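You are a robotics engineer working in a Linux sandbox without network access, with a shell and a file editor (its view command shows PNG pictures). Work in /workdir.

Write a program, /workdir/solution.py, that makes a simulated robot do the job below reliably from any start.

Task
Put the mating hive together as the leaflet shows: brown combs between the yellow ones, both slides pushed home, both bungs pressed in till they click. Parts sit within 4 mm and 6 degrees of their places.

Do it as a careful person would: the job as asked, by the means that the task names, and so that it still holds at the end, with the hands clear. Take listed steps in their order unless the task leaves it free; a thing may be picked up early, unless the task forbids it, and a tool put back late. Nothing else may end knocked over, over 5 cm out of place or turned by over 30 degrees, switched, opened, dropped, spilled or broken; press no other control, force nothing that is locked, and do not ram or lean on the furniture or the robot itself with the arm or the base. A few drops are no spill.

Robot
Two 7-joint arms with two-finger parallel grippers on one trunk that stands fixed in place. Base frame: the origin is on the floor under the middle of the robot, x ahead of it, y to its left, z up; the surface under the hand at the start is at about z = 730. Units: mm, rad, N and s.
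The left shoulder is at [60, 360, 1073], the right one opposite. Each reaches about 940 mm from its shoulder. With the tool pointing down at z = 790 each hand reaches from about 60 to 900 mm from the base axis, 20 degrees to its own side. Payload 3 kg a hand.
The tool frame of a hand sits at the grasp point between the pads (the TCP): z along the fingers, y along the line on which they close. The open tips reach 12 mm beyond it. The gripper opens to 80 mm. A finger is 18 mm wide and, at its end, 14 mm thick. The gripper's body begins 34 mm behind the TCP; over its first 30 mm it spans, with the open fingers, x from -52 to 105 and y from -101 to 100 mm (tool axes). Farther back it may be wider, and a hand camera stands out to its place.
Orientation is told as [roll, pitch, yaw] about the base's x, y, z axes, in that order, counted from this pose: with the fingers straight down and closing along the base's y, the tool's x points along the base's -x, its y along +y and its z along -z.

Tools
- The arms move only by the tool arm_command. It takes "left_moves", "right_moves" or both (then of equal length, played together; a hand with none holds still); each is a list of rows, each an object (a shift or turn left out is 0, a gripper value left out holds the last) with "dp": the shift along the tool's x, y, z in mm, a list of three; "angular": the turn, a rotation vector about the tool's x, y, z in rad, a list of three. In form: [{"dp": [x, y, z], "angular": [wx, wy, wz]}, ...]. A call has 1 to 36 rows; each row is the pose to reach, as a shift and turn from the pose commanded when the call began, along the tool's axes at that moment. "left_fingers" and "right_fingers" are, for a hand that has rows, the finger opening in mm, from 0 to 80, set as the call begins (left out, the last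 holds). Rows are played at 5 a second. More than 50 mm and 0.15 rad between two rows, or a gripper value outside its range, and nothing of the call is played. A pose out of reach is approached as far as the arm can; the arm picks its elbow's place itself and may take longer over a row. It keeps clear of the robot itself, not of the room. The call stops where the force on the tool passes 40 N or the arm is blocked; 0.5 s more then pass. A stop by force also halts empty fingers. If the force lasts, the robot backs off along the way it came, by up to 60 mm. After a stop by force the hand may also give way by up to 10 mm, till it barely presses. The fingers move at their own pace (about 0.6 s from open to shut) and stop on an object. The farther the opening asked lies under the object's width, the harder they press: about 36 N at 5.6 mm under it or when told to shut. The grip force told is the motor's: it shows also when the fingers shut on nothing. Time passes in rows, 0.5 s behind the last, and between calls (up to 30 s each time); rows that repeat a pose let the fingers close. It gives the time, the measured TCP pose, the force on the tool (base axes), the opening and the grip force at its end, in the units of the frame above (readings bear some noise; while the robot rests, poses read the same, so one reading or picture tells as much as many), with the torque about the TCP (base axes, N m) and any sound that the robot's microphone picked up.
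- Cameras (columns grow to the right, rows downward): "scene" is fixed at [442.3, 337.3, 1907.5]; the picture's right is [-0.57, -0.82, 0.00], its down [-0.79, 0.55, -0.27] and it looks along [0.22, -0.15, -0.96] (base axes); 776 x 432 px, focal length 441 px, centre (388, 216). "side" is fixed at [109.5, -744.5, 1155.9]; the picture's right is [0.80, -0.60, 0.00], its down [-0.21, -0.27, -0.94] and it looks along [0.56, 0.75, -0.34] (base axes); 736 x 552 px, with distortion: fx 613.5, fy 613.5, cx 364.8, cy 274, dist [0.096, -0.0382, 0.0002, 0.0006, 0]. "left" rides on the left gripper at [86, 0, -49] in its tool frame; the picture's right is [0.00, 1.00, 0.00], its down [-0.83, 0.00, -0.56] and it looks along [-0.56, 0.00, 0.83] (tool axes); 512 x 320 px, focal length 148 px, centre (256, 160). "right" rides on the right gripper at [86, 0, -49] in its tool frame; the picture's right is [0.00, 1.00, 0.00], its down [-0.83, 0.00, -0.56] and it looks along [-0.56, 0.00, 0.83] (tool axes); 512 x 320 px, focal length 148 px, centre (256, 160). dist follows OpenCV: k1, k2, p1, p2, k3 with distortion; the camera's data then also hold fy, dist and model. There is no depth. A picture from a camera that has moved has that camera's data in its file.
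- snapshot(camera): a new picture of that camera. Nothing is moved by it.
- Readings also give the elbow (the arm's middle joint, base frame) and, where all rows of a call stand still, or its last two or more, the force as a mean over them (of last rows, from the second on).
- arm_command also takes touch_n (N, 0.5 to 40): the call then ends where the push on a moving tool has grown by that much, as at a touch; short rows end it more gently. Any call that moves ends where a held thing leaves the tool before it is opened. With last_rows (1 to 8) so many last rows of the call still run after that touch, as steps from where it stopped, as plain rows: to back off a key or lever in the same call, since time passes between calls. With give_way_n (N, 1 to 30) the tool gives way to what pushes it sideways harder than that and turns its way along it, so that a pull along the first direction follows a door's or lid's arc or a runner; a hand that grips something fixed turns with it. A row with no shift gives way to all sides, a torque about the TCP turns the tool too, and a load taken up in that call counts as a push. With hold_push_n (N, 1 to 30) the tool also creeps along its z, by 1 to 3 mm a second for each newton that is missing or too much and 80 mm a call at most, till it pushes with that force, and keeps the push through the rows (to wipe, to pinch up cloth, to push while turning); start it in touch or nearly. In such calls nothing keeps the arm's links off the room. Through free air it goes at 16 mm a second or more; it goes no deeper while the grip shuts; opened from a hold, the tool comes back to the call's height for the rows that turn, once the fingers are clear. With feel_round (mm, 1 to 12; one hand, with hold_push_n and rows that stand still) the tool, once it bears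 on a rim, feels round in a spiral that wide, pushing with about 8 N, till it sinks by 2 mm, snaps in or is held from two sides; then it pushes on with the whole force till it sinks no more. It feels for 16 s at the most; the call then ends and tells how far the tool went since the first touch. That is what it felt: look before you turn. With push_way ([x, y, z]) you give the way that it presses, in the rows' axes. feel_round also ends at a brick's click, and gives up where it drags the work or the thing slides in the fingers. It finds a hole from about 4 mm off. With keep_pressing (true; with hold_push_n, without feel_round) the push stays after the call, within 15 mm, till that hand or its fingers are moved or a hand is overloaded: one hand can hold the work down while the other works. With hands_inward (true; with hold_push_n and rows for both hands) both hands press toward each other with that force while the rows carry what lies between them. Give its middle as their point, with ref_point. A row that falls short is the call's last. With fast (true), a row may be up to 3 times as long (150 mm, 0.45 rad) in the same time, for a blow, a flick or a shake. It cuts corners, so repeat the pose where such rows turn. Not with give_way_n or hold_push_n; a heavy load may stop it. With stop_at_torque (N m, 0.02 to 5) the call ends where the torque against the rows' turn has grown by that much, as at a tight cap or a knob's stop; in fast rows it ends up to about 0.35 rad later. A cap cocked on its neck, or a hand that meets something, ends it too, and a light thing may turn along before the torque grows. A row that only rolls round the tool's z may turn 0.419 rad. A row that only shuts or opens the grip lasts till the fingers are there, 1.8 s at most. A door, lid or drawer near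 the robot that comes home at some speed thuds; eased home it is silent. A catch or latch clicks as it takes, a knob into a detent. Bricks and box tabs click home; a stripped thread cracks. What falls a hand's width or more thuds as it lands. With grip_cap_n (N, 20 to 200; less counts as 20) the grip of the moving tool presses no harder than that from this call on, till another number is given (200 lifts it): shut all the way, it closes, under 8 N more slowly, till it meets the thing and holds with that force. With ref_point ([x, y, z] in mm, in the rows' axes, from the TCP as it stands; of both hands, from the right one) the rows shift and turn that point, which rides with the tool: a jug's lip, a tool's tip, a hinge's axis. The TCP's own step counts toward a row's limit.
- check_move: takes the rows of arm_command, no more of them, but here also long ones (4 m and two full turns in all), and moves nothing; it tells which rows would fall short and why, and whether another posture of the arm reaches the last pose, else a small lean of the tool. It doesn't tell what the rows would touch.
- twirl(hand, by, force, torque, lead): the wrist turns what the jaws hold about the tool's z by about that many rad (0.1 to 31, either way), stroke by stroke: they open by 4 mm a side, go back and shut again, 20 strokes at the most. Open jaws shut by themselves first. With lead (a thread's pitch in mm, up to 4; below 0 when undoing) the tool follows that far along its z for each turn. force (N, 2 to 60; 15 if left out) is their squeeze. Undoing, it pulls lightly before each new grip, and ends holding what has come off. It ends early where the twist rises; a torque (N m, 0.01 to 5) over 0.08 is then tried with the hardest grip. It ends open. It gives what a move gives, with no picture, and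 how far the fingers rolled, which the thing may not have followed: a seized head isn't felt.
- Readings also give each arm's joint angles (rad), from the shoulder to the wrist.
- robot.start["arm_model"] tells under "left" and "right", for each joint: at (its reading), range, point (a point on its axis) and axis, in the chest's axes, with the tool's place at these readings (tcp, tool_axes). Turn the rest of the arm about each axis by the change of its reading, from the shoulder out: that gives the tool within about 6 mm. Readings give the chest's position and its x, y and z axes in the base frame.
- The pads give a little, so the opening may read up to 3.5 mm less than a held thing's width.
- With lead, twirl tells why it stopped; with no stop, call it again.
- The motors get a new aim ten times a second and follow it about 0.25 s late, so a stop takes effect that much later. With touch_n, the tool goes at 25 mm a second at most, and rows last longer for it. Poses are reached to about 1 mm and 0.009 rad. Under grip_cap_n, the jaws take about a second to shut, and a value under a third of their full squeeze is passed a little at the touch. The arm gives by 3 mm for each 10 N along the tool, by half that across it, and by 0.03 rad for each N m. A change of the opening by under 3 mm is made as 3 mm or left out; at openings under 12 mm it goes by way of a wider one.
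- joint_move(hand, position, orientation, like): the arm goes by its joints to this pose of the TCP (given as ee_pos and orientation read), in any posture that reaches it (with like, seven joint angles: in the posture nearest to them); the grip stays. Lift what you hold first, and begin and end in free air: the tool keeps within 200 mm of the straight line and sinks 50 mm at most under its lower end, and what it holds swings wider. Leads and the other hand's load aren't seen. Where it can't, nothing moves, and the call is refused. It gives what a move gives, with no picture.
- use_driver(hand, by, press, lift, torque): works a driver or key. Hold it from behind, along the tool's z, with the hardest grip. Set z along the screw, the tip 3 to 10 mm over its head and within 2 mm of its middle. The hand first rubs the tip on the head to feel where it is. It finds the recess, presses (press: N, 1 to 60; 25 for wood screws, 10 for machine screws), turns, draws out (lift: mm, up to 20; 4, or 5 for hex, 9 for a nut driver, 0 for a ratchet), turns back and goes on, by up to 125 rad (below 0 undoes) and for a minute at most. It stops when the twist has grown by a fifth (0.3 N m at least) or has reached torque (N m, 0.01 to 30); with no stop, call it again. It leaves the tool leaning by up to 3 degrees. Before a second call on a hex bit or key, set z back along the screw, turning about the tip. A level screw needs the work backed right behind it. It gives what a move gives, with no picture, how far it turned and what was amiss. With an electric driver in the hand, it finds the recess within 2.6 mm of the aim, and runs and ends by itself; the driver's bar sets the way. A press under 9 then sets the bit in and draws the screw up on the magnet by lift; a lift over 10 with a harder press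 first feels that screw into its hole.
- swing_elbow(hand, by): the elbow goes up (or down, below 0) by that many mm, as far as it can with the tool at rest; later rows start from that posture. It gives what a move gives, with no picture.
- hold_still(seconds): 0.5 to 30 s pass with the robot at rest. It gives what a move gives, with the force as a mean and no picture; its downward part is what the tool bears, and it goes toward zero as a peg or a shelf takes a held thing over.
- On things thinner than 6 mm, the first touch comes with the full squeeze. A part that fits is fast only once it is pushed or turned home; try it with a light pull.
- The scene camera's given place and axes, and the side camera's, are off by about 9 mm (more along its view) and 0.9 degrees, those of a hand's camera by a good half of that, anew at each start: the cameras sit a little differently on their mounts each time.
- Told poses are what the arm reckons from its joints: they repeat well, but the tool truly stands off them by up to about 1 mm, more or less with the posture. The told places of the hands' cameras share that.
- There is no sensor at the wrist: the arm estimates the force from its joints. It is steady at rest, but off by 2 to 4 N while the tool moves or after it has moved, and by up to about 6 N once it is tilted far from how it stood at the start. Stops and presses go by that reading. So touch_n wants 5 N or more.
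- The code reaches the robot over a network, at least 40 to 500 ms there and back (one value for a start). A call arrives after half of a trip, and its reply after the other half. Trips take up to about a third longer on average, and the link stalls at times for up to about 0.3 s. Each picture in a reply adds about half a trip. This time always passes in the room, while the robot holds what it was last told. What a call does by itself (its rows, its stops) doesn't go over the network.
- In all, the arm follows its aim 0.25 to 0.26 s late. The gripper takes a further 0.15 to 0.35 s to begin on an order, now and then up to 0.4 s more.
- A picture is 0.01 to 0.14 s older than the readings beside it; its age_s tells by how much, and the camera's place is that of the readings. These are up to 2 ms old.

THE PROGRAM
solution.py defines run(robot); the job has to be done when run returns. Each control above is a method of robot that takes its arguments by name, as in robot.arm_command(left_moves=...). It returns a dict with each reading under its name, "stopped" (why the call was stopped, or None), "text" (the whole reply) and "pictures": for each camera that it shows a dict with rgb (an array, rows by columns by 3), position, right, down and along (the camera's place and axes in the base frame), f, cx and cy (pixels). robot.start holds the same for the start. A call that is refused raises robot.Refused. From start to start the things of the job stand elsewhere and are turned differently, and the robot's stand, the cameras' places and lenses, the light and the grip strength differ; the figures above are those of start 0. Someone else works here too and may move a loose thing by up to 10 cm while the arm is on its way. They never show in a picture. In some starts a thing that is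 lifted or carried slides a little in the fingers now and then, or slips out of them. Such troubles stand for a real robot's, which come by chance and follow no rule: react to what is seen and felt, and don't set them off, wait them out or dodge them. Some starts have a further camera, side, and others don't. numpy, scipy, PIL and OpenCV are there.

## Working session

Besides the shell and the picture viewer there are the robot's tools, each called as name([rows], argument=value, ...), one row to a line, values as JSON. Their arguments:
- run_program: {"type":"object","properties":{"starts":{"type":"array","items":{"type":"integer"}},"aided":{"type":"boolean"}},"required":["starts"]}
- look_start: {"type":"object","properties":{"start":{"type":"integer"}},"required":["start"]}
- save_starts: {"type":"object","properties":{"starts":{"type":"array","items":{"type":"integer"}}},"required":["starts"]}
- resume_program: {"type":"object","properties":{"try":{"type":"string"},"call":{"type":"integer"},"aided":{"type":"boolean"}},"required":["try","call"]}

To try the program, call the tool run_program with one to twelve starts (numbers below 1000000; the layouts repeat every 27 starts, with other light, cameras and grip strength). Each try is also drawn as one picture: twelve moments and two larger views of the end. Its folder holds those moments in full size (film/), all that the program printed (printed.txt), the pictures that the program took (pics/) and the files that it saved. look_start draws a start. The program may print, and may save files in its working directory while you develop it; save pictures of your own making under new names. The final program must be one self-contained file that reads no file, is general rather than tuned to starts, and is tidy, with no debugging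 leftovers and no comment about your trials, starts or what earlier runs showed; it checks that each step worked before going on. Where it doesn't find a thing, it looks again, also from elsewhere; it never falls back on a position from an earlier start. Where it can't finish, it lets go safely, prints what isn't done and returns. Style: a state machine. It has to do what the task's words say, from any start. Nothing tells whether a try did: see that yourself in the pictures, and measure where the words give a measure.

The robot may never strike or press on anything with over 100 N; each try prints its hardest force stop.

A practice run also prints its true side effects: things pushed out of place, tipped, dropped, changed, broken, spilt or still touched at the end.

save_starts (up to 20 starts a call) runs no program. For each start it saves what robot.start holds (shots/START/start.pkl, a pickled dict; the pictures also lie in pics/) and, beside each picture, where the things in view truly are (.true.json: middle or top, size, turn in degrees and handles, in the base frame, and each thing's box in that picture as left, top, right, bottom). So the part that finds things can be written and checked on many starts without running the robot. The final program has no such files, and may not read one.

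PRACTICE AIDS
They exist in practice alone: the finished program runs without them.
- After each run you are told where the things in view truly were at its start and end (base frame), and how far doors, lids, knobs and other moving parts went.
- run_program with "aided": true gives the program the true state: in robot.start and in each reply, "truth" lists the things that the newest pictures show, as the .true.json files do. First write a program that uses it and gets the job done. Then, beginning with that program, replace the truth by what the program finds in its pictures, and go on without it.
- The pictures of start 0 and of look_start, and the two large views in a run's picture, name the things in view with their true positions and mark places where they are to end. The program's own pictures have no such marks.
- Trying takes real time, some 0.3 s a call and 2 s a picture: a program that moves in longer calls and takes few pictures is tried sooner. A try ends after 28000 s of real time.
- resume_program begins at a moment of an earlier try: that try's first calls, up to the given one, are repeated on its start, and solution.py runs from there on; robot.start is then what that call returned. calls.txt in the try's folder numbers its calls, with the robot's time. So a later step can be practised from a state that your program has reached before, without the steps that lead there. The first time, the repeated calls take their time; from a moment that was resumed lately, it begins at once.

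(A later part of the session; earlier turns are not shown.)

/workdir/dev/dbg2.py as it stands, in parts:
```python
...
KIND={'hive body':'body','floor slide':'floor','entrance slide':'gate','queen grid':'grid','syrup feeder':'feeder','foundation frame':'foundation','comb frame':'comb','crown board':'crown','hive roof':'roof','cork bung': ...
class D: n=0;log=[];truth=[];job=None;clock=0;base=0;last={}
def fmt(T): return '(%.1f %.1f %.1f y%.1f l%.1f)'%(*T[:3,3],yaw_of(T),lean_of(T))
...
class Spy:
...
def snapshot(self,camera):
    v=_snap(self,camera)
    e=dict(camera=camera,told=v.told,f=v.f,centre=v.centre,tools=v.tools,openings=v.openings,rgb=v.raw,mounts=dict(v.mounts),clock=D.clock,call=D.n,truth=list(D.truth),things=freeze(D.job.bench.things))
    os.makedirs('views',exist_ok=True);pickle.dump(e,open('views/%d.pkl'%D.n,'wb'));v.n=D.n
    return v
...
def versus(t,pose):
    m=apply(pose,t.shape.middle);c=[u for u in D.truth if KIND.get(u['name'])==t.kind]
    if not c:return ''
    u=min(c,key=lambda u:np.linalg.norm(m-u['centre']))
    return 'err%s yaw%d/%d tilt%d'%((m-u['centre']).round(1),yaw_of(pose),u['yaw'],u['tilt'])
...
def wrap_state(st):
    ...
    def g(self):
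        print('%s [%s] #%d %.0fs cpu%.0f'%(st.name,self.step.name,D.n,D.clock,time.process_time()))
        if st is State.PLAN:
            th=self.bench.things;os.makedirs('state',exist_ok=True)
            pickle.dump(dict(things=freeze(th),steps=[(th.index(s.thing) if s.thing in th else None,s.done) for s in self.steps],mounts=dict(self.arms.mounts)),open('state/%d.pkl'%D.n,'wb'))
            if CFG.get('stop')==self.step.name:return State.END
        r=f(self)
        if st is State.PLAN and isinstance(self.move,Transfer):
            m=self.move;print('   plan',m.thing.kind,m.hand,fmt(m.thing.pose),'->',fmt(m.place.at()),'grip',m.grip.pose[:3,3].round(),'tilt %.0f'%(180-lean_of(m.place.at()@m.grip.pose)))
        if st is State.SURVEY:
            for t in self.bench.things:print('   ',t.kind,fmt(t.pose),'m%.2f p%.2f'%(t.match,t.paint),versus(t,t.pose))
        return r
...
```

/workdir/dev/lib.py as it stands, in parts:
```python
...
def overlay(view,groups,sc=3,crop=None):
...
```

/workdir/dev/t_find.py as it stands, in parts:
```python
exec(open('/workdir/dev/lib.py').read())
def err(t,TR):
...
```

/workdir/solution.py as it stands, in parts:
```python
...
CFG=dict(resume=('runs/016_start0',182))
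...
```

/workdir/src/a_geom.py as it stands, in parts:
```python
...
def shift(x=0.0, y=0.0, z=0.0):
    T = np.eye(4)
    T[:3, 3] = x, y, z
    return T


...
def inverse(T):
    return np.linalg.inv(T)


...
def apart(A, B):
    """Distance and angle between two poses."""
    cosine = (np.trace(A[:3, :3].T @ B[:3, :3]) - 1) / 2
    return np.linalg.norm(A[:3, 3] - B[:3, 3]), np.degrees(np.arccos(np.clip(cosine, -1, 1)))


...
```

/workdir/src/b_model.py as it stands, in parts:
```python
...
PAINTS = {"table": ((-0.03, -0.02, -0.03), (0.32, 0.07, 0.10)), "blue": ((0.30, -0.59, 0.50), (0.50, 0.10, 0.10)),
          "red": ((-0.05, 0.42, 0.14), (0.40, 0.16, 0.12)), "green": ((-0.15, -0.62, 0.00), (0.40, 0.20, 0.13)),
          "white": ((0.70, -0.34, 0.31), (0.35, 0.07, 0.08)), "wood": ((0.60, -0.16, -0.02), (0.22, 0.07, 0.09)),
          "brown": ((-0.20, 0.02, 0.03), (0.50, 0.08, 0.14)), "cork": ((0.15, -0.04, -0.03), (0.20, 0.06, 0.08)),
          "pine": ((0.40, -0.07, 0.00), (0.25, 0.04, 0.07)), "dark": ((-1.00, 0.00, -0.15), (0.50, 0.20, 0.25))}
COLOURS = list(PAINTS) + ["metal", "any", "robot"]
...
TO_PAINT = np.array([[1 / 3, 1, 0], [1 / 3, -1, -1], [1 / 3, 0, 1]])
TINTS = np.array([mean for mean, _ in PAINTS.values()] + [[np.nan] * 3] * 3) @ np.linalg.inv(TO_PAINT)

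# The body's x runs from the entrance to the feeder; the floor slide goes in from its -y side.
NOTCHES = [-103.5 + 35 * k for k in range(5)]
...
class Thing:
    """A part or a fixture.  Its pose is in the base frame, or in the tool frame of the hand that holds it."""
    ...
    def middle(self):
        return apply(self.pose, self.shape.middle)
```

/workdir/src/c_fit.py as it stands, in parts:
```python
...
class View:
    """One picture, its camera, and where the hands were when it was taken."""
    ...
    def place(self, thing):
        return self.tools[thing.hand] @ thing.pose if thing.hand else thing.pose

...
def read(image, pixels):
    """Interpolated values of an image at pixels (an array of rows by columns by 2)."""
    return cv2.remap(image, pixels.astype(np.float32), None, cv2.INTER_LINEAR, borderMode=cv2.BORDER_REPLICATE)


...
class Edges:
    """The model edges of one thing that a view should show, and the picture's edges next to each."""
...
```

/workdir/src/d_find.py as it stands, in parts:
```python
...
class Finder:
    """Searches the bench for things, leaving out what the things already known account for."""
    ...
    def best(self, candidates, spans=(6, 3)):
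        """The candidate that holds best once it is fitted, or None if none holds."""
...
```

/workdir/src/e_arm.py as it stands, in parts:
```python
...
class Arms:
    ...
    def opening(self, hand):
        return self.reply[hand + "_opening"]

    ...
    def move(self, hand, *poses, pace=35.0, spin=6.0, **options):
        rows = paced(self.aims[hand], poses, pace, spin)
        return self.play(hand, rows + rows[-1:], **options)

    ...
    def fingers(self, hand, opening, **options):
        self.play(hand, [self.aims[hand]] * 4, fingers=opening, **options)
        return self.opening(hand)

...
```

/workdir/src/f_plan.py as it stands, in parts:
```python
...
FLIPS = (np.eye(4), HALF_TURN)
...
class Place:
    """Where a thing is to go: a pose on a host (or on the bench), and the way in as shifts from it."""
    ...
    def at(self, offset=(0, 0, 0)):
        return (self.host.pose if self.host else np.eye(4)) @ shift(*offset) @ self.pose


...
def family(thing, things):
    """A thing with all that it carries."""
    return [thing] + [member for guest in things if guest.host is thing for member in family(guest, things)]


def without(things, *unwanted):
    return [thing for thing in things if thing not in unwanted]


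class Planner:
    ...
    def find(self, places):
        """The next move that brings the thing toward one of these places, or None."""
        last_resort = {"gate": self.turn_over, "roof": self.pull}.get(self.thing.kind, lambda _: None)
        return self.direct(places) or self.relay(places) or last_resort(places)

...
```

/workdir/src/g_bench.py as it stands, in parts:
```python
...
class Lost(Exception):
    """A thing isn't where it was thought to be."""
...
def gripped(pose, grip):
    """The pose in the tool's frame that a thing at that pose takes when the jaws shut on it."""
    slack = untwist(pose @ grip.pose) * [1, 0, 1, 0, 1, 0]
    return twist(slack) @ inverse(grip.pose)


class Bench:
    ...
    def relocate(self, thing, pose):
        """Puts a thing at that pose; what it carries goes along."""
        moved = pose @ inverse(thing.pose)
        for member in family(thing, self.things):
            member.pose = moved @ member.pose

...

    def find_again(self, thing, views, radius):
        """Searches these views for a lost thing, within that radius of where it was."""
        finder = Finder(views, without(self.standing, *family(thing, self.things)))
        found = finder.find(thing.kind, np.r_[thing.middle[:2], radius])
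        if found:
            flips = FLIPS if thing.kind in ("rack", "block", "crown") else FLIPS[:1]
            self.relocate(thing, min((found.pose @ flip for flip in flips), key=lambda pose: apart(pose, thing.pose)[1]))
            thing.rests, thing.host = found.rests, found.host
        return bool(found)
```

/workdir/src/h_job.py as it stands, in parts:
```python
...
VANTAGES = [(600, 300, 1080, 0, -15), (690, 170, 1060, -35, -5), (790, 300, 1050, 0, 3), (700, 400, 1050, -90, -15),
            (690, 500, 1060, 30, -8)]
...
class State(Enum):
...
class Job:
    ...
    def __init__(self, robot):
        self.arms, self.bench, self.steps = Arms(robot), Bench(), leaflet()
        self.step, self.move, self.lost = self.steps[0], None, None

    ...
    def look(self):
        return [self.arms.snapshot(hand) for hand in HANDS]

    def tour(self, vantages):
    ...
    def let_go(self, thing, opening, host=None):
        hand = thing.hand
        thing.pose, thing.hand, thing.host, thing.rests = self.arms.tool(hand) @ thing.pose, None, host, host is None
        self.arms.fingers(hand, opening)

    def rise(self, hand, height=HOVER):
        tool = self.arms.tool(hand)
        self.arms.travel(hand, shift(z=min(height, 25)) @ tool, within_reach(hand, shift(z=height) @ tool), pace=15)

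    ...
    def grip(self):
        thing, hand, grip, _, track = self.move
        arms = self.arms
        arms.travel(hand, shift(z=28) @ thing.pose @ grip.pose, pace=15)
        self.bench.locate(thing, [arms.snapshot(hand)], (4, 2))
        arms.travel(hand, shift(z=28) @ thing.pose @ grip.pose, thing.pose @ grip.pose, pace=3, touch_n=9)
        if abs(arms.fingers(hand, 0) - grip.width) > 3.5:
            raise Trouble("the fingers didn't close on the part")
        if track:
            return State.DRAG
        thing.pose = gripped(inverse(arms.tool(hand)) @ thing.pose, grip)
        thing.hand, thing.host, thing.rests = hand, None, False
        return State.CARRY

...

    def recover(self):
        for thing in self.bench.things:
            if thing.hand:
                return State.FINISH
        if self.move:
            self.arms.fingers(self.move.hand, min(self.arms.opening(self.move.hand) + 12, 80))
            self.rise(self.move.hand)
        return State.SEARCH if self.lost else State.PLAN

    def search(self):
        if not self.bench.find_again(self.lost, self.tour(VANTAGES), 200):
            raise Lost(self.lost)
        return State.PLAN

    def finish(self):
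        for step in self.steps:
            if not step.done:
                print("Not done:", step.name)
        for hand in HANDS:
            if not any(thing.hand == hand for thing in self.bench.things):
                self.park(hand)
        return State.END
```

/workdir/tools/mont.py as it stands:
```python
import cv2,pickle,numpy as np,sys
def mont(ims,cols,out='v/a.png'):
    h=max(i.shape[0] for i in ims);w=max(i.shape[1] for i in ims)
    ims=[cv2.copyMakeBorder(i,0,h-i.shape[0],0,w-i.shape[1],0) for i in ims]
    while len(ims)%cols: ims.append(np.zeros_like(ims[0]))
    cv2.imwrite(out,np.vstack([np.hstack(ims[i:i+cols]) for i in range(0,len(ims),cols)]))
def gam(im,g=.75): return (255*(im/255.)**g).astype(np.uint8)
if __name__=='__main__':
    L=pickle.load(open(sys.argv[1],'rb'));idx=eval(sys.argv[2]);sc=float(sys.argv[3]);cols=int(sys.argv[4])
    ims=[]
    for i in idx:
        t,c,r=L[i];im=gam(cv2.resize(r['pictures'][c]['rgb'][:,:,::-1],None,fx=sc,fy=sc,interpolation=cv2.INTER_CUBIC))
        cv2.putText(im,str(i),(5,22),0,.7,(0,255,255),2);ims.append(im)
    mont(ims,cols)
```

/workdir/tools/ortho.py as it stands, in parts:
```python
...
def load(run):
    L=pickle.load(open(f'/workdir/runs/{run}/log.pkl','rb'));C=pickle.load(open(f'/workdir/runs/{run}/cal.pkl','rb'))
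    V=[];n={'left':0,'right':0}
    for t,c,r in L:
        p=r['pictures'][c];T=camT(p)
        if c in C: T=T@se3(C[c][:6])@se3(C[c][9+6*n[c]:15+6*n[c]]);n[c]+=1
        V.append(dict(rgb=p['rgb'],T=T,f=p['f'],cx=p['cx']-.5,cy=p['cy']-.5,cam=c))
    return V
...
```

resume_program(try="runs/016_start0", call=182, aided=true)

```text
start 0: the program ran to its end; ended at 413 s after 37 calls; force stops 0; side effects: none; picture: runs/018_start0/film.png
truly, at the start (base frame, mm): hive body middle [847.0, 42.0, 792.0], turned -81.0 degrees; floor slide middle [630.0, 35.0, 740.0], turned -88.0 degrees; entrance slide middle [623.0, -138.0, 772.0], turned -76.0 degrees; queen grid middle [639.0, -200.0, 788.0], turned -76.0 degrees; syrup feeder middle [630.0, -287.0, 779.0], turned -91.0 degrees; foundation frame middle [607.0, 262.0, 794.0], turned -87.0 degrees; comb frame middle [601.0, 382.0, 794.0], turned -87.0 degrees; comb frame middle [605.0, 302.0, 794.0], turned -87.0 degrees; comb frame middle [609.0, 222.0, 794.0], turned -87.0 degrees; foundation frame middle [603.0, 342.0, 794.0], turned -87.0 degrees; crown board middle [795.0, 406.0, 743.0], turned -99.0 degrees; hive roof middle [893.0, -335.0, 775.0], turned -13.0 degrees; cork bung middle [594.0, -383.0, 741.0], turned -19.0 degrees; cork bung middle [652.0, -360.0, 741.0], turned -16.0 degrees; slotted block middle [632.0, -174.0, 743.0], turned -76.0 degrees; frame rack middle [605.0, 302.0, 783.0], turned -87.0 degrees
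truly, at the end (base frame, mm): hive body middle [758.0, 26.0, 792.0], turned -80.0 degrees; floor slide middle [733.0, 4.0, 748.0], turned -79.0 degrees; entrance slide middle [735.0, 156.0, 785.0], turned -80.0 degrees; queen grid middle [772.0, -51.0, 800.0], turned 100.0 degrees; syrup feeder middle [778.0, -86.0, 797.0], turned -80.0 degrees; foundation frame middle [607.0, 261.0, 794.0], turned -87.0 degrees; comb frame middle [600.0, 381.0, 794.0], turned -87.0 degrees; comb frame middle [605.0, 301.0, 794.0], turned -87.0 degrees; comb frame middle [608.0, 221.0, 794.0], turned -87.0 degrees; foundation frame middle [603.0, 341.0, 794.0], turned -87.0 degrees; crown board middle [795.0, 406.0, 743.0], turned -99.0 degrees; hive roof middle [893.0, -335.0, 775.0], turned -13.0 degrees; cork bung middle [594.0, -383.0, 741.0], turned -19.0 degrees; cork bung middle [652.0, -360.0, 741.0], turned -16.0 degrees; frame rack middle [605.0, 301.0, 783.0], turned -87.0 degrees; slotted block middle [633.0, -174.0, 743.0], turned -76.0 degrees
```

```bash
cd /workdir && dev/lg 018 0 400 | grep -v "see .* body m0.[67]\|see .* rack m0.[67]\|^GRIP\|^APPR\|^CARRY\|^CHOOSE\|^RELEASE\|^PLAN\|touch_n: 9.*op[0-9.]* $"
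```

```text
   plan feeder right (629.1 -286.4 730.0 y89.4 l0.0) -> (778.2 -83.9 746.8 y100.2 l0.3) grip [ 0.  0. 91.] tilt 0
     #184 346s r 20r {fingers: 30.0} [628.7, -286.6, 890.7] F[0.7, -1.6, -0.2] op29.9 
   see v[185, 186] feeder m0.74 p0.73 n265 d[ 0.5  1.  -0. ] 1.4deg err[-0.5  1.6  0. ] yaw90/-91 tilt0
   see v[188] feeder m0.66 p0.76 n273 d[-0.1  0.5 -0. ] 1.7deg err[-0.6  2.2 -0. ] yaw89/-91 tilt0
     #190 355s r 4r {fingers: 0.0} [629.1, -285.4, 821.4] F[0.8, -0.4, 0.1] op7.9 
INSERT [feeder] #192 362s cpu1
   see v[193, 194] feeder(held) m0.69 p0.79 n353 d[0.3 0.1 1. ] 1.8deg err[ 0.   2.2 -1.4] yaw100/-80 tilt0
   see v[197, 198] feeder(held) m0.67 p0.78 n350 d[-0.3  0.  -0.1] 0.4deg err[-0.3  2.6 -1. ] yaw100/-80 tilt2
     #199 372s r 19r {touch_n: 8} [777.3, -83.8, 929.4] F[-1.1, -0.7, -3.4] op7.9 
   see v[200, 201] feeder(held) m0.68 p0.73 n289 d[ 0.5 -0.3  0.2] 0.2deg err[ 0.2  2.2 -1. ] yaw100/-80 tilt2
     #202 378s r 20r {touch_n: 10} [777.7, -84.3, 844.8] F[0.9, 0.4, -2.4] op7.9 
   see v[203, 204] feeder(held) m0.70 p0.43 n101 d[ 1.   0.3 -0.2] 0.7deg err[ 0.5  0.7 -1.4] yaw99/-80 tilt2
     #205 383s r 10r {touch_n: 7} [778.1, -83.3, 839.9] F[2.1, 1.1, 1.6] op7.9 
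     #206 385s r 4r {fingers: 30.0} [778.0, -83.1, 837.3] F[0.9, 0.1, -1.2] op29.9 
CHECK [feeder] #207 387s cpu3
   see v[208, 209] feeder m0.81 p0.48 n108 d[ 0.1 -0.2  0.4] 0.6deg err[ 0.1  1.3 -1.1] yaw99/-80 tilt0
   miss [-0.46  0.05  0.43  0.    0.   -0.01]
   plan comb left (607.9 222.2 748.0 y93.0 l0.0) -> (755.7 42.2 758.8 y-80.0 l0.3) grip [ 0.  0. 90.] tilt 0
     #211 400s l 29r {fingers: 28.0} [607.3, 222.0, 907.2] F[0.1, -0.6, 0.0] op28.4 
   see v[212, 213] comb m0.42 p0.76 n104 d[ 0.6  0.1 -0.6] 0.5deg err[ 0.1  0.  -0.7] yaw92/-87 tilt0
   see v[215] comb m0.34 p0.94 n84 d[-0.2 -1.3 -0. ] 0.9deg err[ 0.  -0.8 -0.7] yaw93/-87 tilt0
     #217 409s l 4r {fingers: 0.0} [609.0, 221.3, 837.5] F[0.6, -0.1, 1.2] op15.2 
     #219 413s l 36r  [608.6, 221.6, 915.9] F[0.6, -0.1, -0.6] op0.0 [stopped in row 4 (left hand): the held thing left the tool; the commanded pose is now the measured one]
brown comb 2: the left arm stopped: stopped in row 4 (left hand): the held thing left the tool; the commanded pose is now the measured one
RECOVER [brown comb 2] #219 413s cpu3
FINISH [brown comb 2] #219 413s cpu3
Not done: brown comb 2
Not done: brown comb 1
Not done: brown comb 3
Not done: yellow frame by the grid
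Not done: yellow frame by the entrance
Not done: crown board
Not done: bung 1
Not done: bung 2
Not done: roof
```

```bash
cd /workdir && cat >> dev/lib.py <<'E'
def thaw(L):
    th=[Thing(k,p,r) for k,p,r,_,_ in L]
    for t,e in zip(th,L): t.host=None if e[3] is None else th[e[3]];t.hand=e[4]
    return th
def rundir(r): return glob.glob('/workdir/runs/%s*'%r)[0] if not os.path.isdir('/workdir/runs/'+r) else '/workdir/runs/'+r
def lv(r,n):
    e=pickle.load(open(rundir(r)+'/views/%d.pkl'%n,'rb'));T=e['told']
    v=View(e['camera'],dict(rgb=e['rgb'],position=T[:3,3],right=T[:3,0],down=T[:3,1],along=T[:3,2],f=e['f'],cx=e['centre'][0]+.5,cy=e['centre'][1]+.5),e['mounts'],e['tools'],e['openings']);v.e=e;v.things=thaw(e['things']);v.n=n;return v
E
cat > dev/sv.py <<'E'
# sv.py RUN '[n,..]' scale cols [kinds|-] [crop]
exec(open('/workdir/dev/lib.py').read())
A=sys.argv;sc=float(A[3]);ims=[]
for n in eval(A[2]):
    r=A[1]
    if isinstance(n,tuple):r,n=n
    v=lv(r,n);K=A[5].split(',') if len(A)>5 else []
    G=[Edges(v,t,v.things,2) for t in v.things if t.kind in K or 'all' in K];im=overlay(v,[g for g in G if len(g.index)],sc)
    if len(A)>6: x0,y0,x1,y1=[int(q*sc) for q in eval(A[6])];im=np.ascontiguousarray(im[y0:y1,x0:x1])
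    cv2.putText(im,str(n),(5,22),0,.7,(0,255,255),2);ims.append(im)
mont(ims,int(A[4]))
E
python dev/sv.py 018 '[215,208]' 2.5 2 comb,feeder '(130,30,380,320)'
```

```text
(no output)
```

View /workdir/v/a.png

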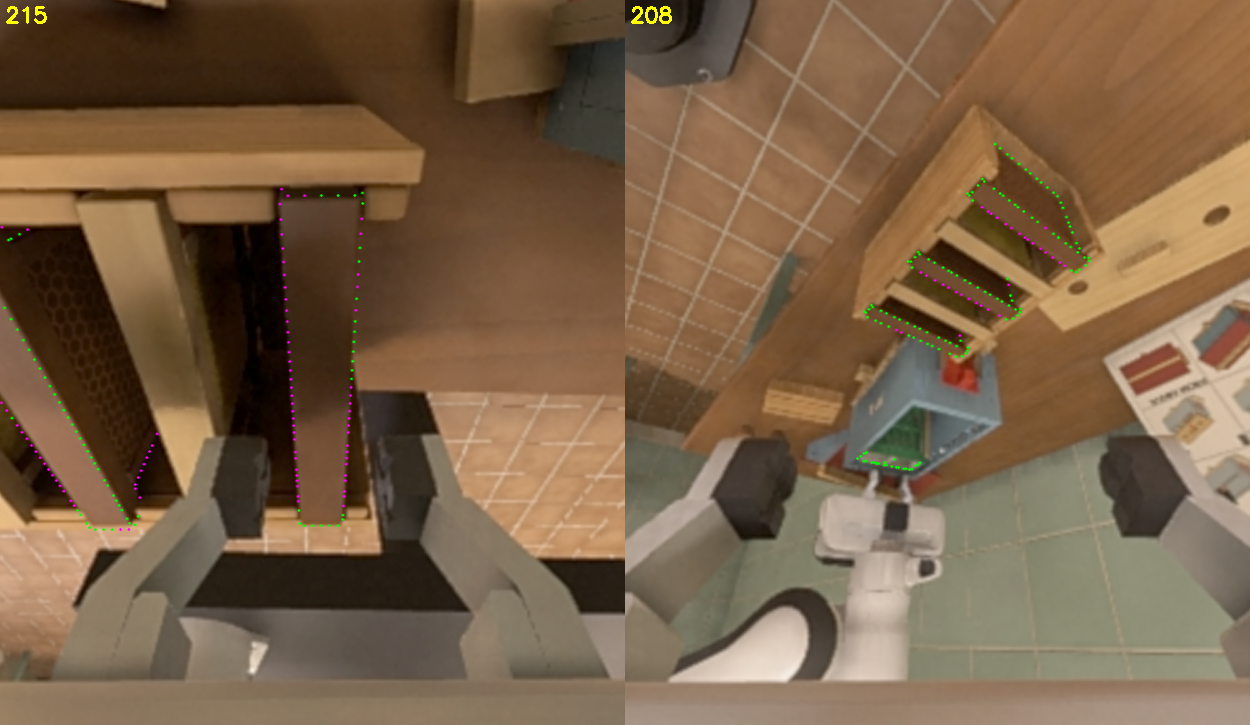

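```bash
cd /workdir && python - <<'E'
s=open('src/b_model.py').read()
s=s.replace('''TINTS = np.array([mean for mean, _ in PAINTS.values()] + [[np.nan] * 3] * 3) @ np.linalg.inv(TO_PAINT)
''','''TINTS = np.array([mean for mean, _ in PAINTS.values()] + [[np.nan] * 3] * 3) @ np.linalg.inv(TO_PAINT)
TINTS[COLOURS.index("brown")] = np.nan  # A lit comb is brighter than anything in its shade.
''')
open('src/b_model.py','w').write(s)
s=open('src/g_bench.py').read()
a=s.index('    def find_again(')
s=s[:a]+'''    def find_again(self, thing, views, radius, likely=()):
        """Searches these views for a lost thing: in the likely places, and within that radius of where it was."""
        finder = Finder(views, without(self.standing, *family(thing, self.things)))
        found = finder.best([Thing(thing.kind, place.at(), not place.host, place.host) for place in likely], (5, 3, 2))
        found = found if found and found.match > 0.55 else finder.find(thing.kind, np.r_[thing.middle[:2], radius])
        if found:
            flips = FLIPS if thing.kind in ("rack", "block", "crown") else FLIPS[:1]
            self.relocate(thing, min((found.pose @ flip for flip in flips), key=lambda pose: apart(pose, thing.pose)[1]))
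            thing.rests, thing.host, thing.match = found.rests, found.host, found.match
        return bool(found)
'''
open('src/g_bench.py','w').write(s)
s=open('src/h_job.py').read()
s=s.replace("self.step, self.move, self.lost = self.steps[0], None, None","self.step, self.move, self.origin, self.lost = self.steps[0], None, None, None")
s=s.replace('''        thing.pose = gripped(''','''        self.origin = Place(thing.host, inverse(thing.host.pose) @ thing.pose if thing.host else thing.pose)
        thing.pose = gripped(''')
a=s.index('    def recover(');b=s.index('    def finish(')
s=s[:a]+'''    def recover(self):
        if self.move is None:
            return State.FINISH
        thing, hand = self.move[:2]
        self.likely = []
        if thing.hand and self.arms.fingers(hand, 0) > self.move.grip.width - 3:
            self.rise(hand)
            return State.CARRY
        if thing.hand:
            self.let_go(thing, 30)
            self.lost, self.likely = thing, [self.origin, self.move.place]
        else:
            self.arms.fingers(hand, min(self.arms.opening(hand) + 12, 80))
        self.rise(hand)
        return State.SEARCH if self.lost else State.PLAN

    def search(self):
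        if self.lost.host and not self.bench.find_again(self.lost, self.look(), 0, [Place(self.lost.host, inverse(self.lost.host.pose) @ self.lost.pose)]):
            pass
        if not (self.bench.find_again(self.lost, self.look(), 170, self.likely) and self.lost.match > 0.55
                or self.bench.find_again(self.lost, self.tour(VANTAGES), 300, self.likely)):
            self.step.setbacks = 99
            raise Lost(self.lost)
        return State.PLAN

'''+s[b:]
s=s.replace('''        if self.lost.host and not self.bench.find_again(self.lost, self.look(), 0, [Place(self.lost.host, inverse(self.lost.host.pose) @ self.lost.pose)]):
            pass
''','')
open('src/h_job.py','w').write(s)
s=open('dev/dbg2.py').read()
s=s.replace('''        if st is State.SURVEY:''','''        if st is State.SEARCH:print('   found',self.lost.kind,fmt(self.lost.pose),self.lost.match,versus(self.lost,self.lost.pose))
        if st is State.SURVEY:''')
s=s.replace('''        r=f(self)
''','''        if st is State.RECOVER:
            self.arms.snapshot('scene');print('   TRUE',[(KIND[u['name']],u['centre'],u['yaw'],u['tilt']) for u in D.truth if KIND.get(u['name']) in(self.step.kind,self.lost and self.lost.kind)])
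        if st is State.FINISH and CFG.get('skip') and not self.step.done:
            print('SKIPPED',self.step.name);self.step.done=True;t=self.move.thing
            if t.hand:self.let_go(t,60);self.rise(self.move.hand)
            if t.kind==self.step.kind:self.step.thing=t;t.pose=shift(2000,0,0);t.host=None
            return State.CHOOSE
        r=f(self)
''')
open('dev/dbg2.py','w').write(s)
E
./mk2 "dict(skip=1)"
```

```text
(no output)
```

run_program(starts=[0,6,16,25,4,9,8,13], aided=true)

```text
start 0: the program ran to its end; ended at 592 s after 289 calls; force stops 0; side effects: none; picture: runs/019_start0/film.png
truly, at the start (base frame, mm): hive body middle [847.0, 42.0, 792.0], turned -81.0 degrees; floor slide middle [630.0, 35.0, 740.0], turned -88.0 degrees; entrance slide middle [623.0, -138.0, 772.0], turned -76.0 degrees; queen grid middle [639.0, -200.0, 788.0], turned -76.0 degrees; syrup feeder middle [630.0, -287.0, 779.0], turned -91.0 degrees; foundation frame middle [607.0, 262.0, 794.0], turned -87.0 degrees; comb frame middle [601.0, 382.0, 794.0], turned -87.0 degrees; comb frame middle [605.0, 302.0, 794.0], turned -87.0 degrees; comb frame middle [609.0, 222.0, 794.0], turned -87.0 degrees; foundation frame middle [603.0, 342.0, 794.0], turned -87.0 degrees; crown board middle [795.0, 406.0, 743.0], turned -99.0 degrees; hive roof middle [893.0, -335.0, 775.0], turned -13.0 degrees; cork bung middle [594.0, -383.0, 741.0], turned -19.0 degrees; cork bung middle [652.0, -360.0, 741.0], turned -16.0 degrees; slotted block middle [632.0, -174.0, 743.0], turned -76.0 degrees; frame rack middle [605.0, 302.0, 783.0], turned -87.0 degrees
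truly, at the end (base frame, mm): hive body middle [758.0, 26.0, 792.0], turned -80.0 degrees; floor slide middle [734.0, 4.0, 748.0], turned -79.0 degrees; entrance slide middle [735.0, 156.0, 785.0], turned -80.0 degrees; queen grid middle [772.0, -50.0, 800.0], turned 100.0 degrees; syrup feeder middle [778.0, -86.0, 797.0], turned -80.0 degrees; foundation frame middle [768.0, -28.0, 805.0], turned 100.0 degrees; comb frame middle [762.0, 5.0, 805.0], turned 100.0 degrees; comb frame middle [749.0, 75.0, 805.0], turned -79.0 degrees; comb frame middle [756.0, 40.0, 805.0], turned -80.0 degrees; foundation frame middle [744.0, 109.0, 805.0], turned -80.0 degrees; crown board middle [795.0, 406.0, 743.0], turned -99.0 degrees; hive roof middle [893.0, -335.0, 775.0], turned -13.0 degrees; cork bung middle [594.0, -383.0, 741.0], turned -19.0 degrees; cork bung middle [652.0, -360.0, 741.0], turned -16.0 degrees; leaflet middle [1042.0, 472.0, 863.0], turned -87.0 degrees; frame rack middle [604.0, 303.0, 783.0], turned -87.0 degrees

start 6: the program ran to its end; ended at 1521 s after 1356 calls; force stops 0; side effects: none; picture: runs/019_start6/film.png
truly, at the start (base frame, mm): hive body middle [823.0, 14.0, 792.0], turned -95.0 degrees; floor slide middle [639.0, 45.0, 740.0], turned -86.0 degrees; entrance slide middle [620.0, -163.0, 772.0], turned -73.0 degrees; queen grid middle [639.0, -224.0, 788.0], turned -73.0 degrees; syrup feeder middle [646.0, -310.0, 779.0], turned -81.0 degrees; foundation frame middle [610.0, 287.0, 794.0], turned -84.0 degrees; comb frame middle [598.0, 406.0, 794.0], turned -84.0 degrees; comb frame middle [606.0, 327.0, 794.0], turned -84.0 degrees; comb frame middle [614.0, 247.0, 794.0], turned -84.0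 degrees; foundation frame middle [602.0, 366.0, 794.0], turned -84.0 degrees; crown board middle [788.0, 348.0, 743.0], turned -91.0 degrees; hive roof middle [863.0, -359.0, 775.0], turned -113.0 degrees; cork bung middle [658.0, -485.0, 741.0], turned -32.0 degrees; cork bung middle [582.0, -381.0, 741.0], turned 66.0 degrees; frame rack middle [606.0, 327.0, 783.0], turned -84.0 degrees; slotted block middle [631.0, -199.0, 743.0], turned -73.0 degrees
truly, at the end (base frame, mm): hive body middle [733.0, 36.0, 792.0], turned -90.0 degrees; floor slide middle [579.0, 56.0, 740.0], turned -89.0 degrees; entrance slide middle [731.0, 168.0, 785.0], turned -90.0 degrees; queen grid middle [733.0, -41.0, 800.0], turned -90.0 degrees; syrup feeder middle [733.0, -78.0, 797.0], turned -90.0 degrees; foundation frame middle [610.0, 288.0, 794.0], turned -84.0 degrees; comb frame middle [733.0, 17.0, 805.0], turned 90.0 degrees; comb frame middle [732.0, 86.0, 805.0], turned 91.0 degrees; comb frame middle [733.0, 52.0, 805.0], turned 90.0 degrees; foundation frame middle [733.0, -19.0, 805.0], turned 90.0 degrees; crown board middle [736.0, 12.0, 868.0], turned -90.0 degrees; hive roof middle [735.0, 12.0, 893.0], turned -90.0 degrees; cork bung middle [736.0, 92.0, 874.0], turned -122.0 degrees; cork bung middle [735.0, -67.0, 870.0], turned -23.0 degrees; frame rack middle [606.0, 328.0, 783.0], turned -84.0 degrees; slotted block middle [631.0, -197.0, 743.0], turned -72.0 degrees

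start 16: the program ran to its end; ended at 1147 s after 573 calls; force stops 1, the hardest at 40 N; side effects: none; picture: runs/019_start16/film.png
truly, at the start (base frame, mm): hive body middle [808.0, 29.0, 792.0], turned -89.0 degrees; floor slide middle [611.0, 1.0, 740.0], turned -92.0 degrees; entrance slide middle [661.0, -168.0, 772.0], turned -107.0 degrees; queen grid middle [642.0, -229.0, 788.0], turned -107.0 degrees; syrup feeder middle [587.0, -341.0, 779.0], turned -92.0 degrees; foundation frame middle [612.0, 228.0, 794.0], turned -90.0 degrees; comb frame middle [612.0, 348.0, 794.0], turned -90.0 degrees; comb frame middle [612.0, 268.0, 794.0], turned -90.0 degrees; comb frame middle [613.0, 188.0, 794.0], turned -90.0 degrees; foundation frame middle [612.0, 308.0, 794.0], turned -90.0 degrees; crown board middle [809.0, 401.0, 743.0], turned 101.0 degrees; hive roof middle [916.0, -346.0, 775.0], turned 130.0 degrees; cork bung middle [680.0, -320.0, 741.0], turned -20.0 degrees; cork bung middle [697.0, -401.0, 741.0], turned -124.0 degrees; frame rack middle [612.0, 268.0, 783.0], turned -90.0 degrees; slotted block middle [650.0, -204.0, 743.0], turned -107.0 degrees
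truly, at the end (base frame, mm): hive body middle [741.0, 6.0, 792.0], turned -94.0 degrees; floor slide middle [714.0, -9.0, 748.0], turned -94.0 degrees; entrance slide middle [751.0, 138.0, 785.0], turned -94.0 degrees; queen grid middle [736.0, -72.0, 800.0], turned -94.0 degrees; syrup feeder middle [733.0, -108.0, 797.0], turned -95.0 degrees; foundation frame middle [738.0, -49.0, 805.0], turned 85.0 degrees; comb frame middle [741.0, -14.0, 805.0], turned 86.0 degrees; comb frame middle [745.0, 56.0, 805.0], turned 86.0 degrees; comb frame middle [743.0, 21.0, 805.0], turned 86.0 degrees; foundation frame middle [748.0, 92.0, 805.0], turned 86.0 degrees; crown board middle [740.0, -11.0, 868.0], turned 86.0 degrees; hive roof middle [741.0, -13.0, 886.0], turned -94.0 degrees; cork bung middle [879.0, 590.0, 747.0], turned -47.0 degrees; frame rack middle [612.0, 268.0, 783.0], turned -90.0 degrees; slotted block middle [650.0, -203.0, 743.0], turned -106.0 degrees

start 25: the program ran to its end; ended at 1079 s after 712 calls; force stops 0; side effects: none; picture: runs/019_start25/film.png
truly, at the start (base frame, mm): hive body middle [845.0, 23.0, 792.0], turned -82.0 degrees; floor slide middle [607.0, 35.0, 740.0], turned -89.0 degrees; entrance slide middle [648.0, -186.0, 772.0], turned -82.0 degrees; queen grid middle [657.0, -249.0, 788.0], turned -82.0 degrees; syrup feeder middle [603.0, -329.0, 779.0], turned -78.0 degrees; foundation frame middle [615.0, 300.0, 794.0], turned -108.0 degrees; comb frame middle [653.0, 414.0, 794.0], turned -108.0 degrees; comb frame middle [628.0, 338.0, 794.0], turned -108.0 degrees; comb frame middle [603.0, 262.0, 794.0], turned -108.0 degrees; foundation frame middle [640.0, 376.0, 794.0],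 turned -108.0 degrees; crown board middle [844.0, 435.0, 743.0], turned -97.0 degrees; hive roof middle [936.0, -387.0, 775.0], turned -157.0 degrees; cork bung middle [621.0, -461.0, 741.0], turned 3.0 degrees; cork bung middle [701.0, -429.0, 741.0], turned -66.0 degrees; slotted block middle [653.0, -223.0, 743.0], turned -82.0 degrees; frame rack middle [628.0, 338.0, 783.0], turned -108.0 degrees
truly, at the end (base frame, mm): hive body middle [730.0, 5.0, 792.0], turned -90.0 degrees; floor slide middle [704.0, -14.0, 748.0], turned -88.0 degrees; entrance slide middle [729.0, 137.0, 785.0], turned -90.0 degrees; queen grid middle [731.0, -73.0, 800.0], turned -89.0 degrees; syrup feeder middle [731.0, -109.0, 797.0], turned 90.0 degrees; foundation frame middle [729.0, 90.0, 805.0], turned -90.0 degrees; comb frame middle [729.0, -15.0, 805.0], turned -90.0 degrees; comb frame middle [730.0, 55.0, 805.0], turned -90.0 degrees; comb frame middle [730.0, 19.0, 805.0], turned -90.0 degrees; foundation frame middle [730.0, -50.0, 805.0], turned 90.0 degrees; crown board middle [729.0, -13.0, 868.0], turned -90.0 degrees; hive roof middle [730.0, -15.0, 886.0], turned -89.0 degrees; frame rack middle [628.0, 340.0, 783.0], turned -108.0 degrees; slotted block middle [654.0, -222.0, 743.0], turned -82.0 degrees

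start 4: the program ran to its end; ended at 1392 s after 841 calls; force stops 0; side effects: none; picture: runs/019_start4/film.png
truly, at the start (base frame, mm): hive body middle [828.0, 88.0, 792.0], turned -98.0 degrees; floor slide middle [634.0, 66.0, 740.0], turned -87.0 degrees; entrance slide middle [631.0, -127.0, 772.0], turned -98.0 degrees; queen grid middle [622.0, -190.0, 788.0], turned -98.0 degrees; syrup feeder middle [671.0, -263.0, 779.0], turned -83.0 degrees; foundation frame middle [646.0, 346.0, 794.0], turned -92.0 degrees; comb frame middle [649.0, 466.0, 794.0], turned -92.0 degrees; comb frame middle [647.0, 386.0, 794.0], turned -92.0 degrees; comb frame middle [645.0, 306.0, 794.0], turned -92.0 degrees; foundation frame middle [648.0, 426.0, 794.0], turned -92.0 degrees; crown board middle [840.0, 470.0, 743.0], turned -94.0 degrees; hive roof middle [852.0, -343.0, 775.0], turned -93.0 degrees; cork bung middle [574.0, -318.0, 741.0], turned 35.0 degrees; cork bung middle [682.0, -337.0, 741.0], turned -8.0 degrees; slotted block middle [626.0, -164.0, 743.0], turned -98.0 degrees; frame rack middle [647.0, 386.0, 783.0], turned -92.0 degrees
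truly, at the end (base frame, mm): hive body middle [742.0, 43.0, 792.0], turned -90.0 degrees; floor slide middle [707.0, 26.0, 748.0], turned -91.0 degrees; entrance slide middle [743.0, 176.0, 785.0], turned -90.0 degrees; queen grid middle [742.0, -34.0, 800.0], turned -90.0 degrees; syrup feeder middle [741.0, -70.0, 797.0], turned -90.0 degrees; foundation frame middle [741.0, 128.0, 805.0], turned -90.0 degrees; comb frame middle [741.0, 23.0, 805.0], turned -90.0 degrees; comb frame middle [741.0, 59.0, 805.0], turned -90.0 degrees; comb frame middle [741.0, 94.0, 805.0], turned -90.0 degrees; foundation frame middle [742.0, -11.0, 805.0], turned 90.0 degrees; crown board middle [736.0, 28.0, 868.0], turned -92.0 degrees; hive roof middle [1023.0, -120.0, 772.0], turned -108.0 degrees; cork bung middle [733.0, -52.0, 866.0], turned -57.0 degrees; cork bung middle [682.0, -337.0, 741.0], turned -8.0 degrees; frame rack middle [647.0, 385.0, 783.0], turned -91.0 degrees; slotted block middle [626.0, -164.0, 743.0], turned -97.0 degrees

start 9: the program ran to its end; ended at 266 s after 137 calls; force stops 0; side effects: none; picture: runs/019_start9/film.png
truly, at the start (base frame, mm): hive body middle [797.0, -114.0, 792.0], turned -91.0 degrees; floor slide middle [620.0, -109.0, 740.0], turned -87.0 degrees; entrance slide middle [643.0, -290.0, 772.0], turned -96.0 degrees; queen grid middle [637.0, -354.0, 788.0], turned -96.0 degrees; syrup feeder middle [597.0, -441.0, 779.0], turned -104.0 degrees; foundation frame middle [631.0, 213.0, 794.0], turned -79.0 degrees; comb frame middle [608.0, 331.0, 794.0], turned -79.0 degrees; comb frame middle [624.0, 252.0, 794.0], turned -79.0 degrees; comb frame middle [639.0, 174.0, 794.0], turned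 -79.0 degrees; foundation frame middle [616.0, 291.0, 794.0], turned -79.0 degrees; crown board middle [800.0, 263.0, 743.0], turned -89.0 degrees; hive roof middle [905.0, -436.0, 775.0], turned -90.0 degrees; cork bung middle [599.0, -559.0, 741.0], turned -66.0 degrees; cork bung middle [758.0, -546.0, 741.0], turned -24.0 degrees; frame rack middle [624.0, 252.0, 783.0], turned -79.0 degrees; slotted block middle [640.0, -327.0, 743.0], turned -96.0 degrees
truly, at the end (base frame, mm): hive body middle [839.0, -57.0, 792.0], turned -85.0 degrees; floor slide middle [813.0, -76.0, 748.0], turned -85.0 degrees; entrance slide middle [828.0, 75.0, 785.0], turned -85.0 degrees; queen grid middle [637.0, -354.0, 788.0], turned -96.0 degrees; syrup feeder middle [597.0, -441.0, 779.0], turned -104.0 degrees; foundation frame middle [631.0, 213.0, 794.0], turned -79.0 degrees; comb frame middle [608.0, 331.0, 794.0], turned -79.0 degrees; comb frame middle [624.0, 252.0, 794.0], turned -79.0 degrees; comb frame middle [639.0, 174.0, 794.0], turned -79.0 degrees; foundation frame middle [616.0, 291.0, 794.0], turned -79.0 degrees; crown board middle [800.0, 263.0, 743.0], turned -89.0 degrees; hive roof middle [905.0, -436.0, 775.0], turned -90.0 degrees; cork bung middle [599.0, -559.0, 741.0], turned -66.0 degrees; cork bung middle [758.0, -546.0, 741.0], turned -24.0 degrees; frame rack middle [624.0, 252.0, 783.0], turned -79.0 degrees; slotted block middle [640.0, -327.0, 743.0], turned -96.0 degrees

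start 8: the program ran to its end; ended at 826 s after 538 calls; force stops 0; side effects: none; picture: runs/019_start8/film.png
truly, at the start (base frame, mm): hive body middle [847.0, -12.0, 792.0], turned -98.0 degrees; floor slide middle [623.0, -95.0, 740.0], turned -88.0 degrees; entrance slide middle [650.0, -249.0, 772.0], turned -92.0 degrees; queen grid middle [648.0, -313.0, 788.0], turned -92.0 degrees; syrup feeder middle [629.0, -399.0, 779.0], turned -91.0 degrees; foundation frame middle [609.0, 195.0, 794.0], turned -98.0 degrees; comb frame middle [626.0, 313.0, 794.0], turned -98.0 degrees; comb frame middle [614.0, 234.0, 794.0], turned -98.0 degrees; comb frame middle [603.0, 155.0, 794.0], turned -98.0 degrees; foundation frame middle [620.0, 274.0, 794.0], turned -98.0 degrees; crown board middle [835.0, 414.0, 743.0], turned 64.0 degrees; hive roof middle [863.0, -381.0, 775.0], turned -75.0 degrees; cork bung middle [620.0, -491.0, 741.0], turned -14.0 degrees; cork bung middle [694.0, -504.0, 741.0], turned -11.0 degrees; slotted block middle [649.0, -286.0, 743.0], turned -92.0 degrees; frame rack middle [614.0, 234.0, 783.0], turned -98.0 degrees
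truly, at the end (base frame, mm): hive body middle [738.0, -12.0, 792.0], turned -94.0 degrees; floor slide middle [711.0, -28.0, 748.0], turned -94.0 degrees; entrance slide middle [673.0, -249.0, 772.0], turned -92.0 degrees; queen grid middle [732.0, -90.0, 800.0], turned -94.0 degrees; syrup feeder middle [731.0, -125.0, 797.0], turned -94.0 degrees; foundation frame middle [609.0, 195.0, 794.0], turned -99.0 degrees; comb frame middle [737.0, -32.0, 805.0], turned 86.0 degrees; comb frame middle [738.0, 4.0, 805.0], turned 86.0 degrees; comb frame middle [741.0, 38.0, 805.0], turned 86.0 degrees; foundation frame middle [744.0, 73.0, 805.0], turned 87.0 degrees; crown board middle [736.0, -30.0, 868.0], turned -94.0 degrees; hive roof middle [735.0, -29.0, 886.0], turned 86.0 degrees; cork bung middle [742.0, 49.0, 867.0], turned 101.0 degrees; cork bung middle [731.0, -110.0, 867.0], turned 75.0 degrees; frame rack middle [614.0, 235.0, 783.0], turned -99.0 degrees; slotted block middle [649.0, -286.0, 743.0], turned -92.0 degrees

start 13: the program ran to its end; ended at 788 s after 558 calls; force stops 0; side effects: none; picture: runs/019_start13/film.png
truly, at the start (base frame, mm): hive body middle [831.0, 77.0, 792.0], turned -94.0 degrees; floor slide middle [623.0, 78.0, 740.0], turned -95.0 degrees; entrance slide middle [650.0, -102.0, 772.0], turned -83.0 degrees; queen grid middle [658.0, -166.0, 788.0], turned -83.0 degrees; syrup feeder middle [624.0, -265.0, 779.0], turned -67.0 degrees; foundation frame middle [635.0, 351.0, 794.0], turned -98.0 degrees; comb frame middle [652.0, 470.0, 794.0], turned -98.0 degrees; comb frame middle [641.0, 390.0, 794.0], turned -98.0 degrees; comb frame middle [629.0, 311.0, 794.0], turned -98.0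 degrees; foundation frame middle [646.0, 430.0, 794.0], turned -98.0 degrees; crown board middle [839.0, 405.0, 743.0], turned -95.0 degrees; hive roof middle [905.0, -295.0, 775.0], turned -81.0 degrees; cork bung middle [619.0, -432.0, 741.0], turned -111.0 degrees; cork bung middle [688.0, -375.0, 741.0], turned -39.0 degrees; slotted block middle [655.0, -139.0, 743.0], turned -83.0 degrees; frame rack middle [641.0, 390.0, 783.0], turned -98.0 degrees
truly, at the end (base frame, mm): hive body middle [1003.0, 40.0, 792.0], turned -91.0 degrees; floor slide middle [851.0, 22.0, 740.0], turned -91.0 degrees; entrance slide middle [650.0, -102.0, 772.0], turned -83.0 degrees; queen grid middle [658.0, -166.0, 788.0], turned -83.0 degrees; syrup feeder middle [624.0, -265.0, 779.0], turned -67.0 degrees; foundation frame middle [635.0, 351.0, 794.0], turned -98.0 degrees; comb frame middle [652.0, 470.0, 794.0], turned -98.0 degrees; comb frame middle [641.0, 390.0, 794.0], turned -98.0 degrees; comb frame middle [629.0, 311.0, 794.0], turned -98.0 degrees; foundation frame middle [646.0, 430.0, 794.0], turned -98.0 degrees; crown board middle [839.0, 405.0, 743.0], turned -95.0 degrees; hive roof middle [905.0, -295.0, 775.0], turned -81.0 degrees; cork bung middle [619.0, -432.0, 741.0], turned -111.0 degrees; cork bung middle [688.0, -375.0, 741.0], turned -39.0 degrees; slotted block middle [655.0, -139.0, 743.0], turned -83.0 degrees; frame rack middle [641.0, 390.0, 783.0], turned -98.0 degrees
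```

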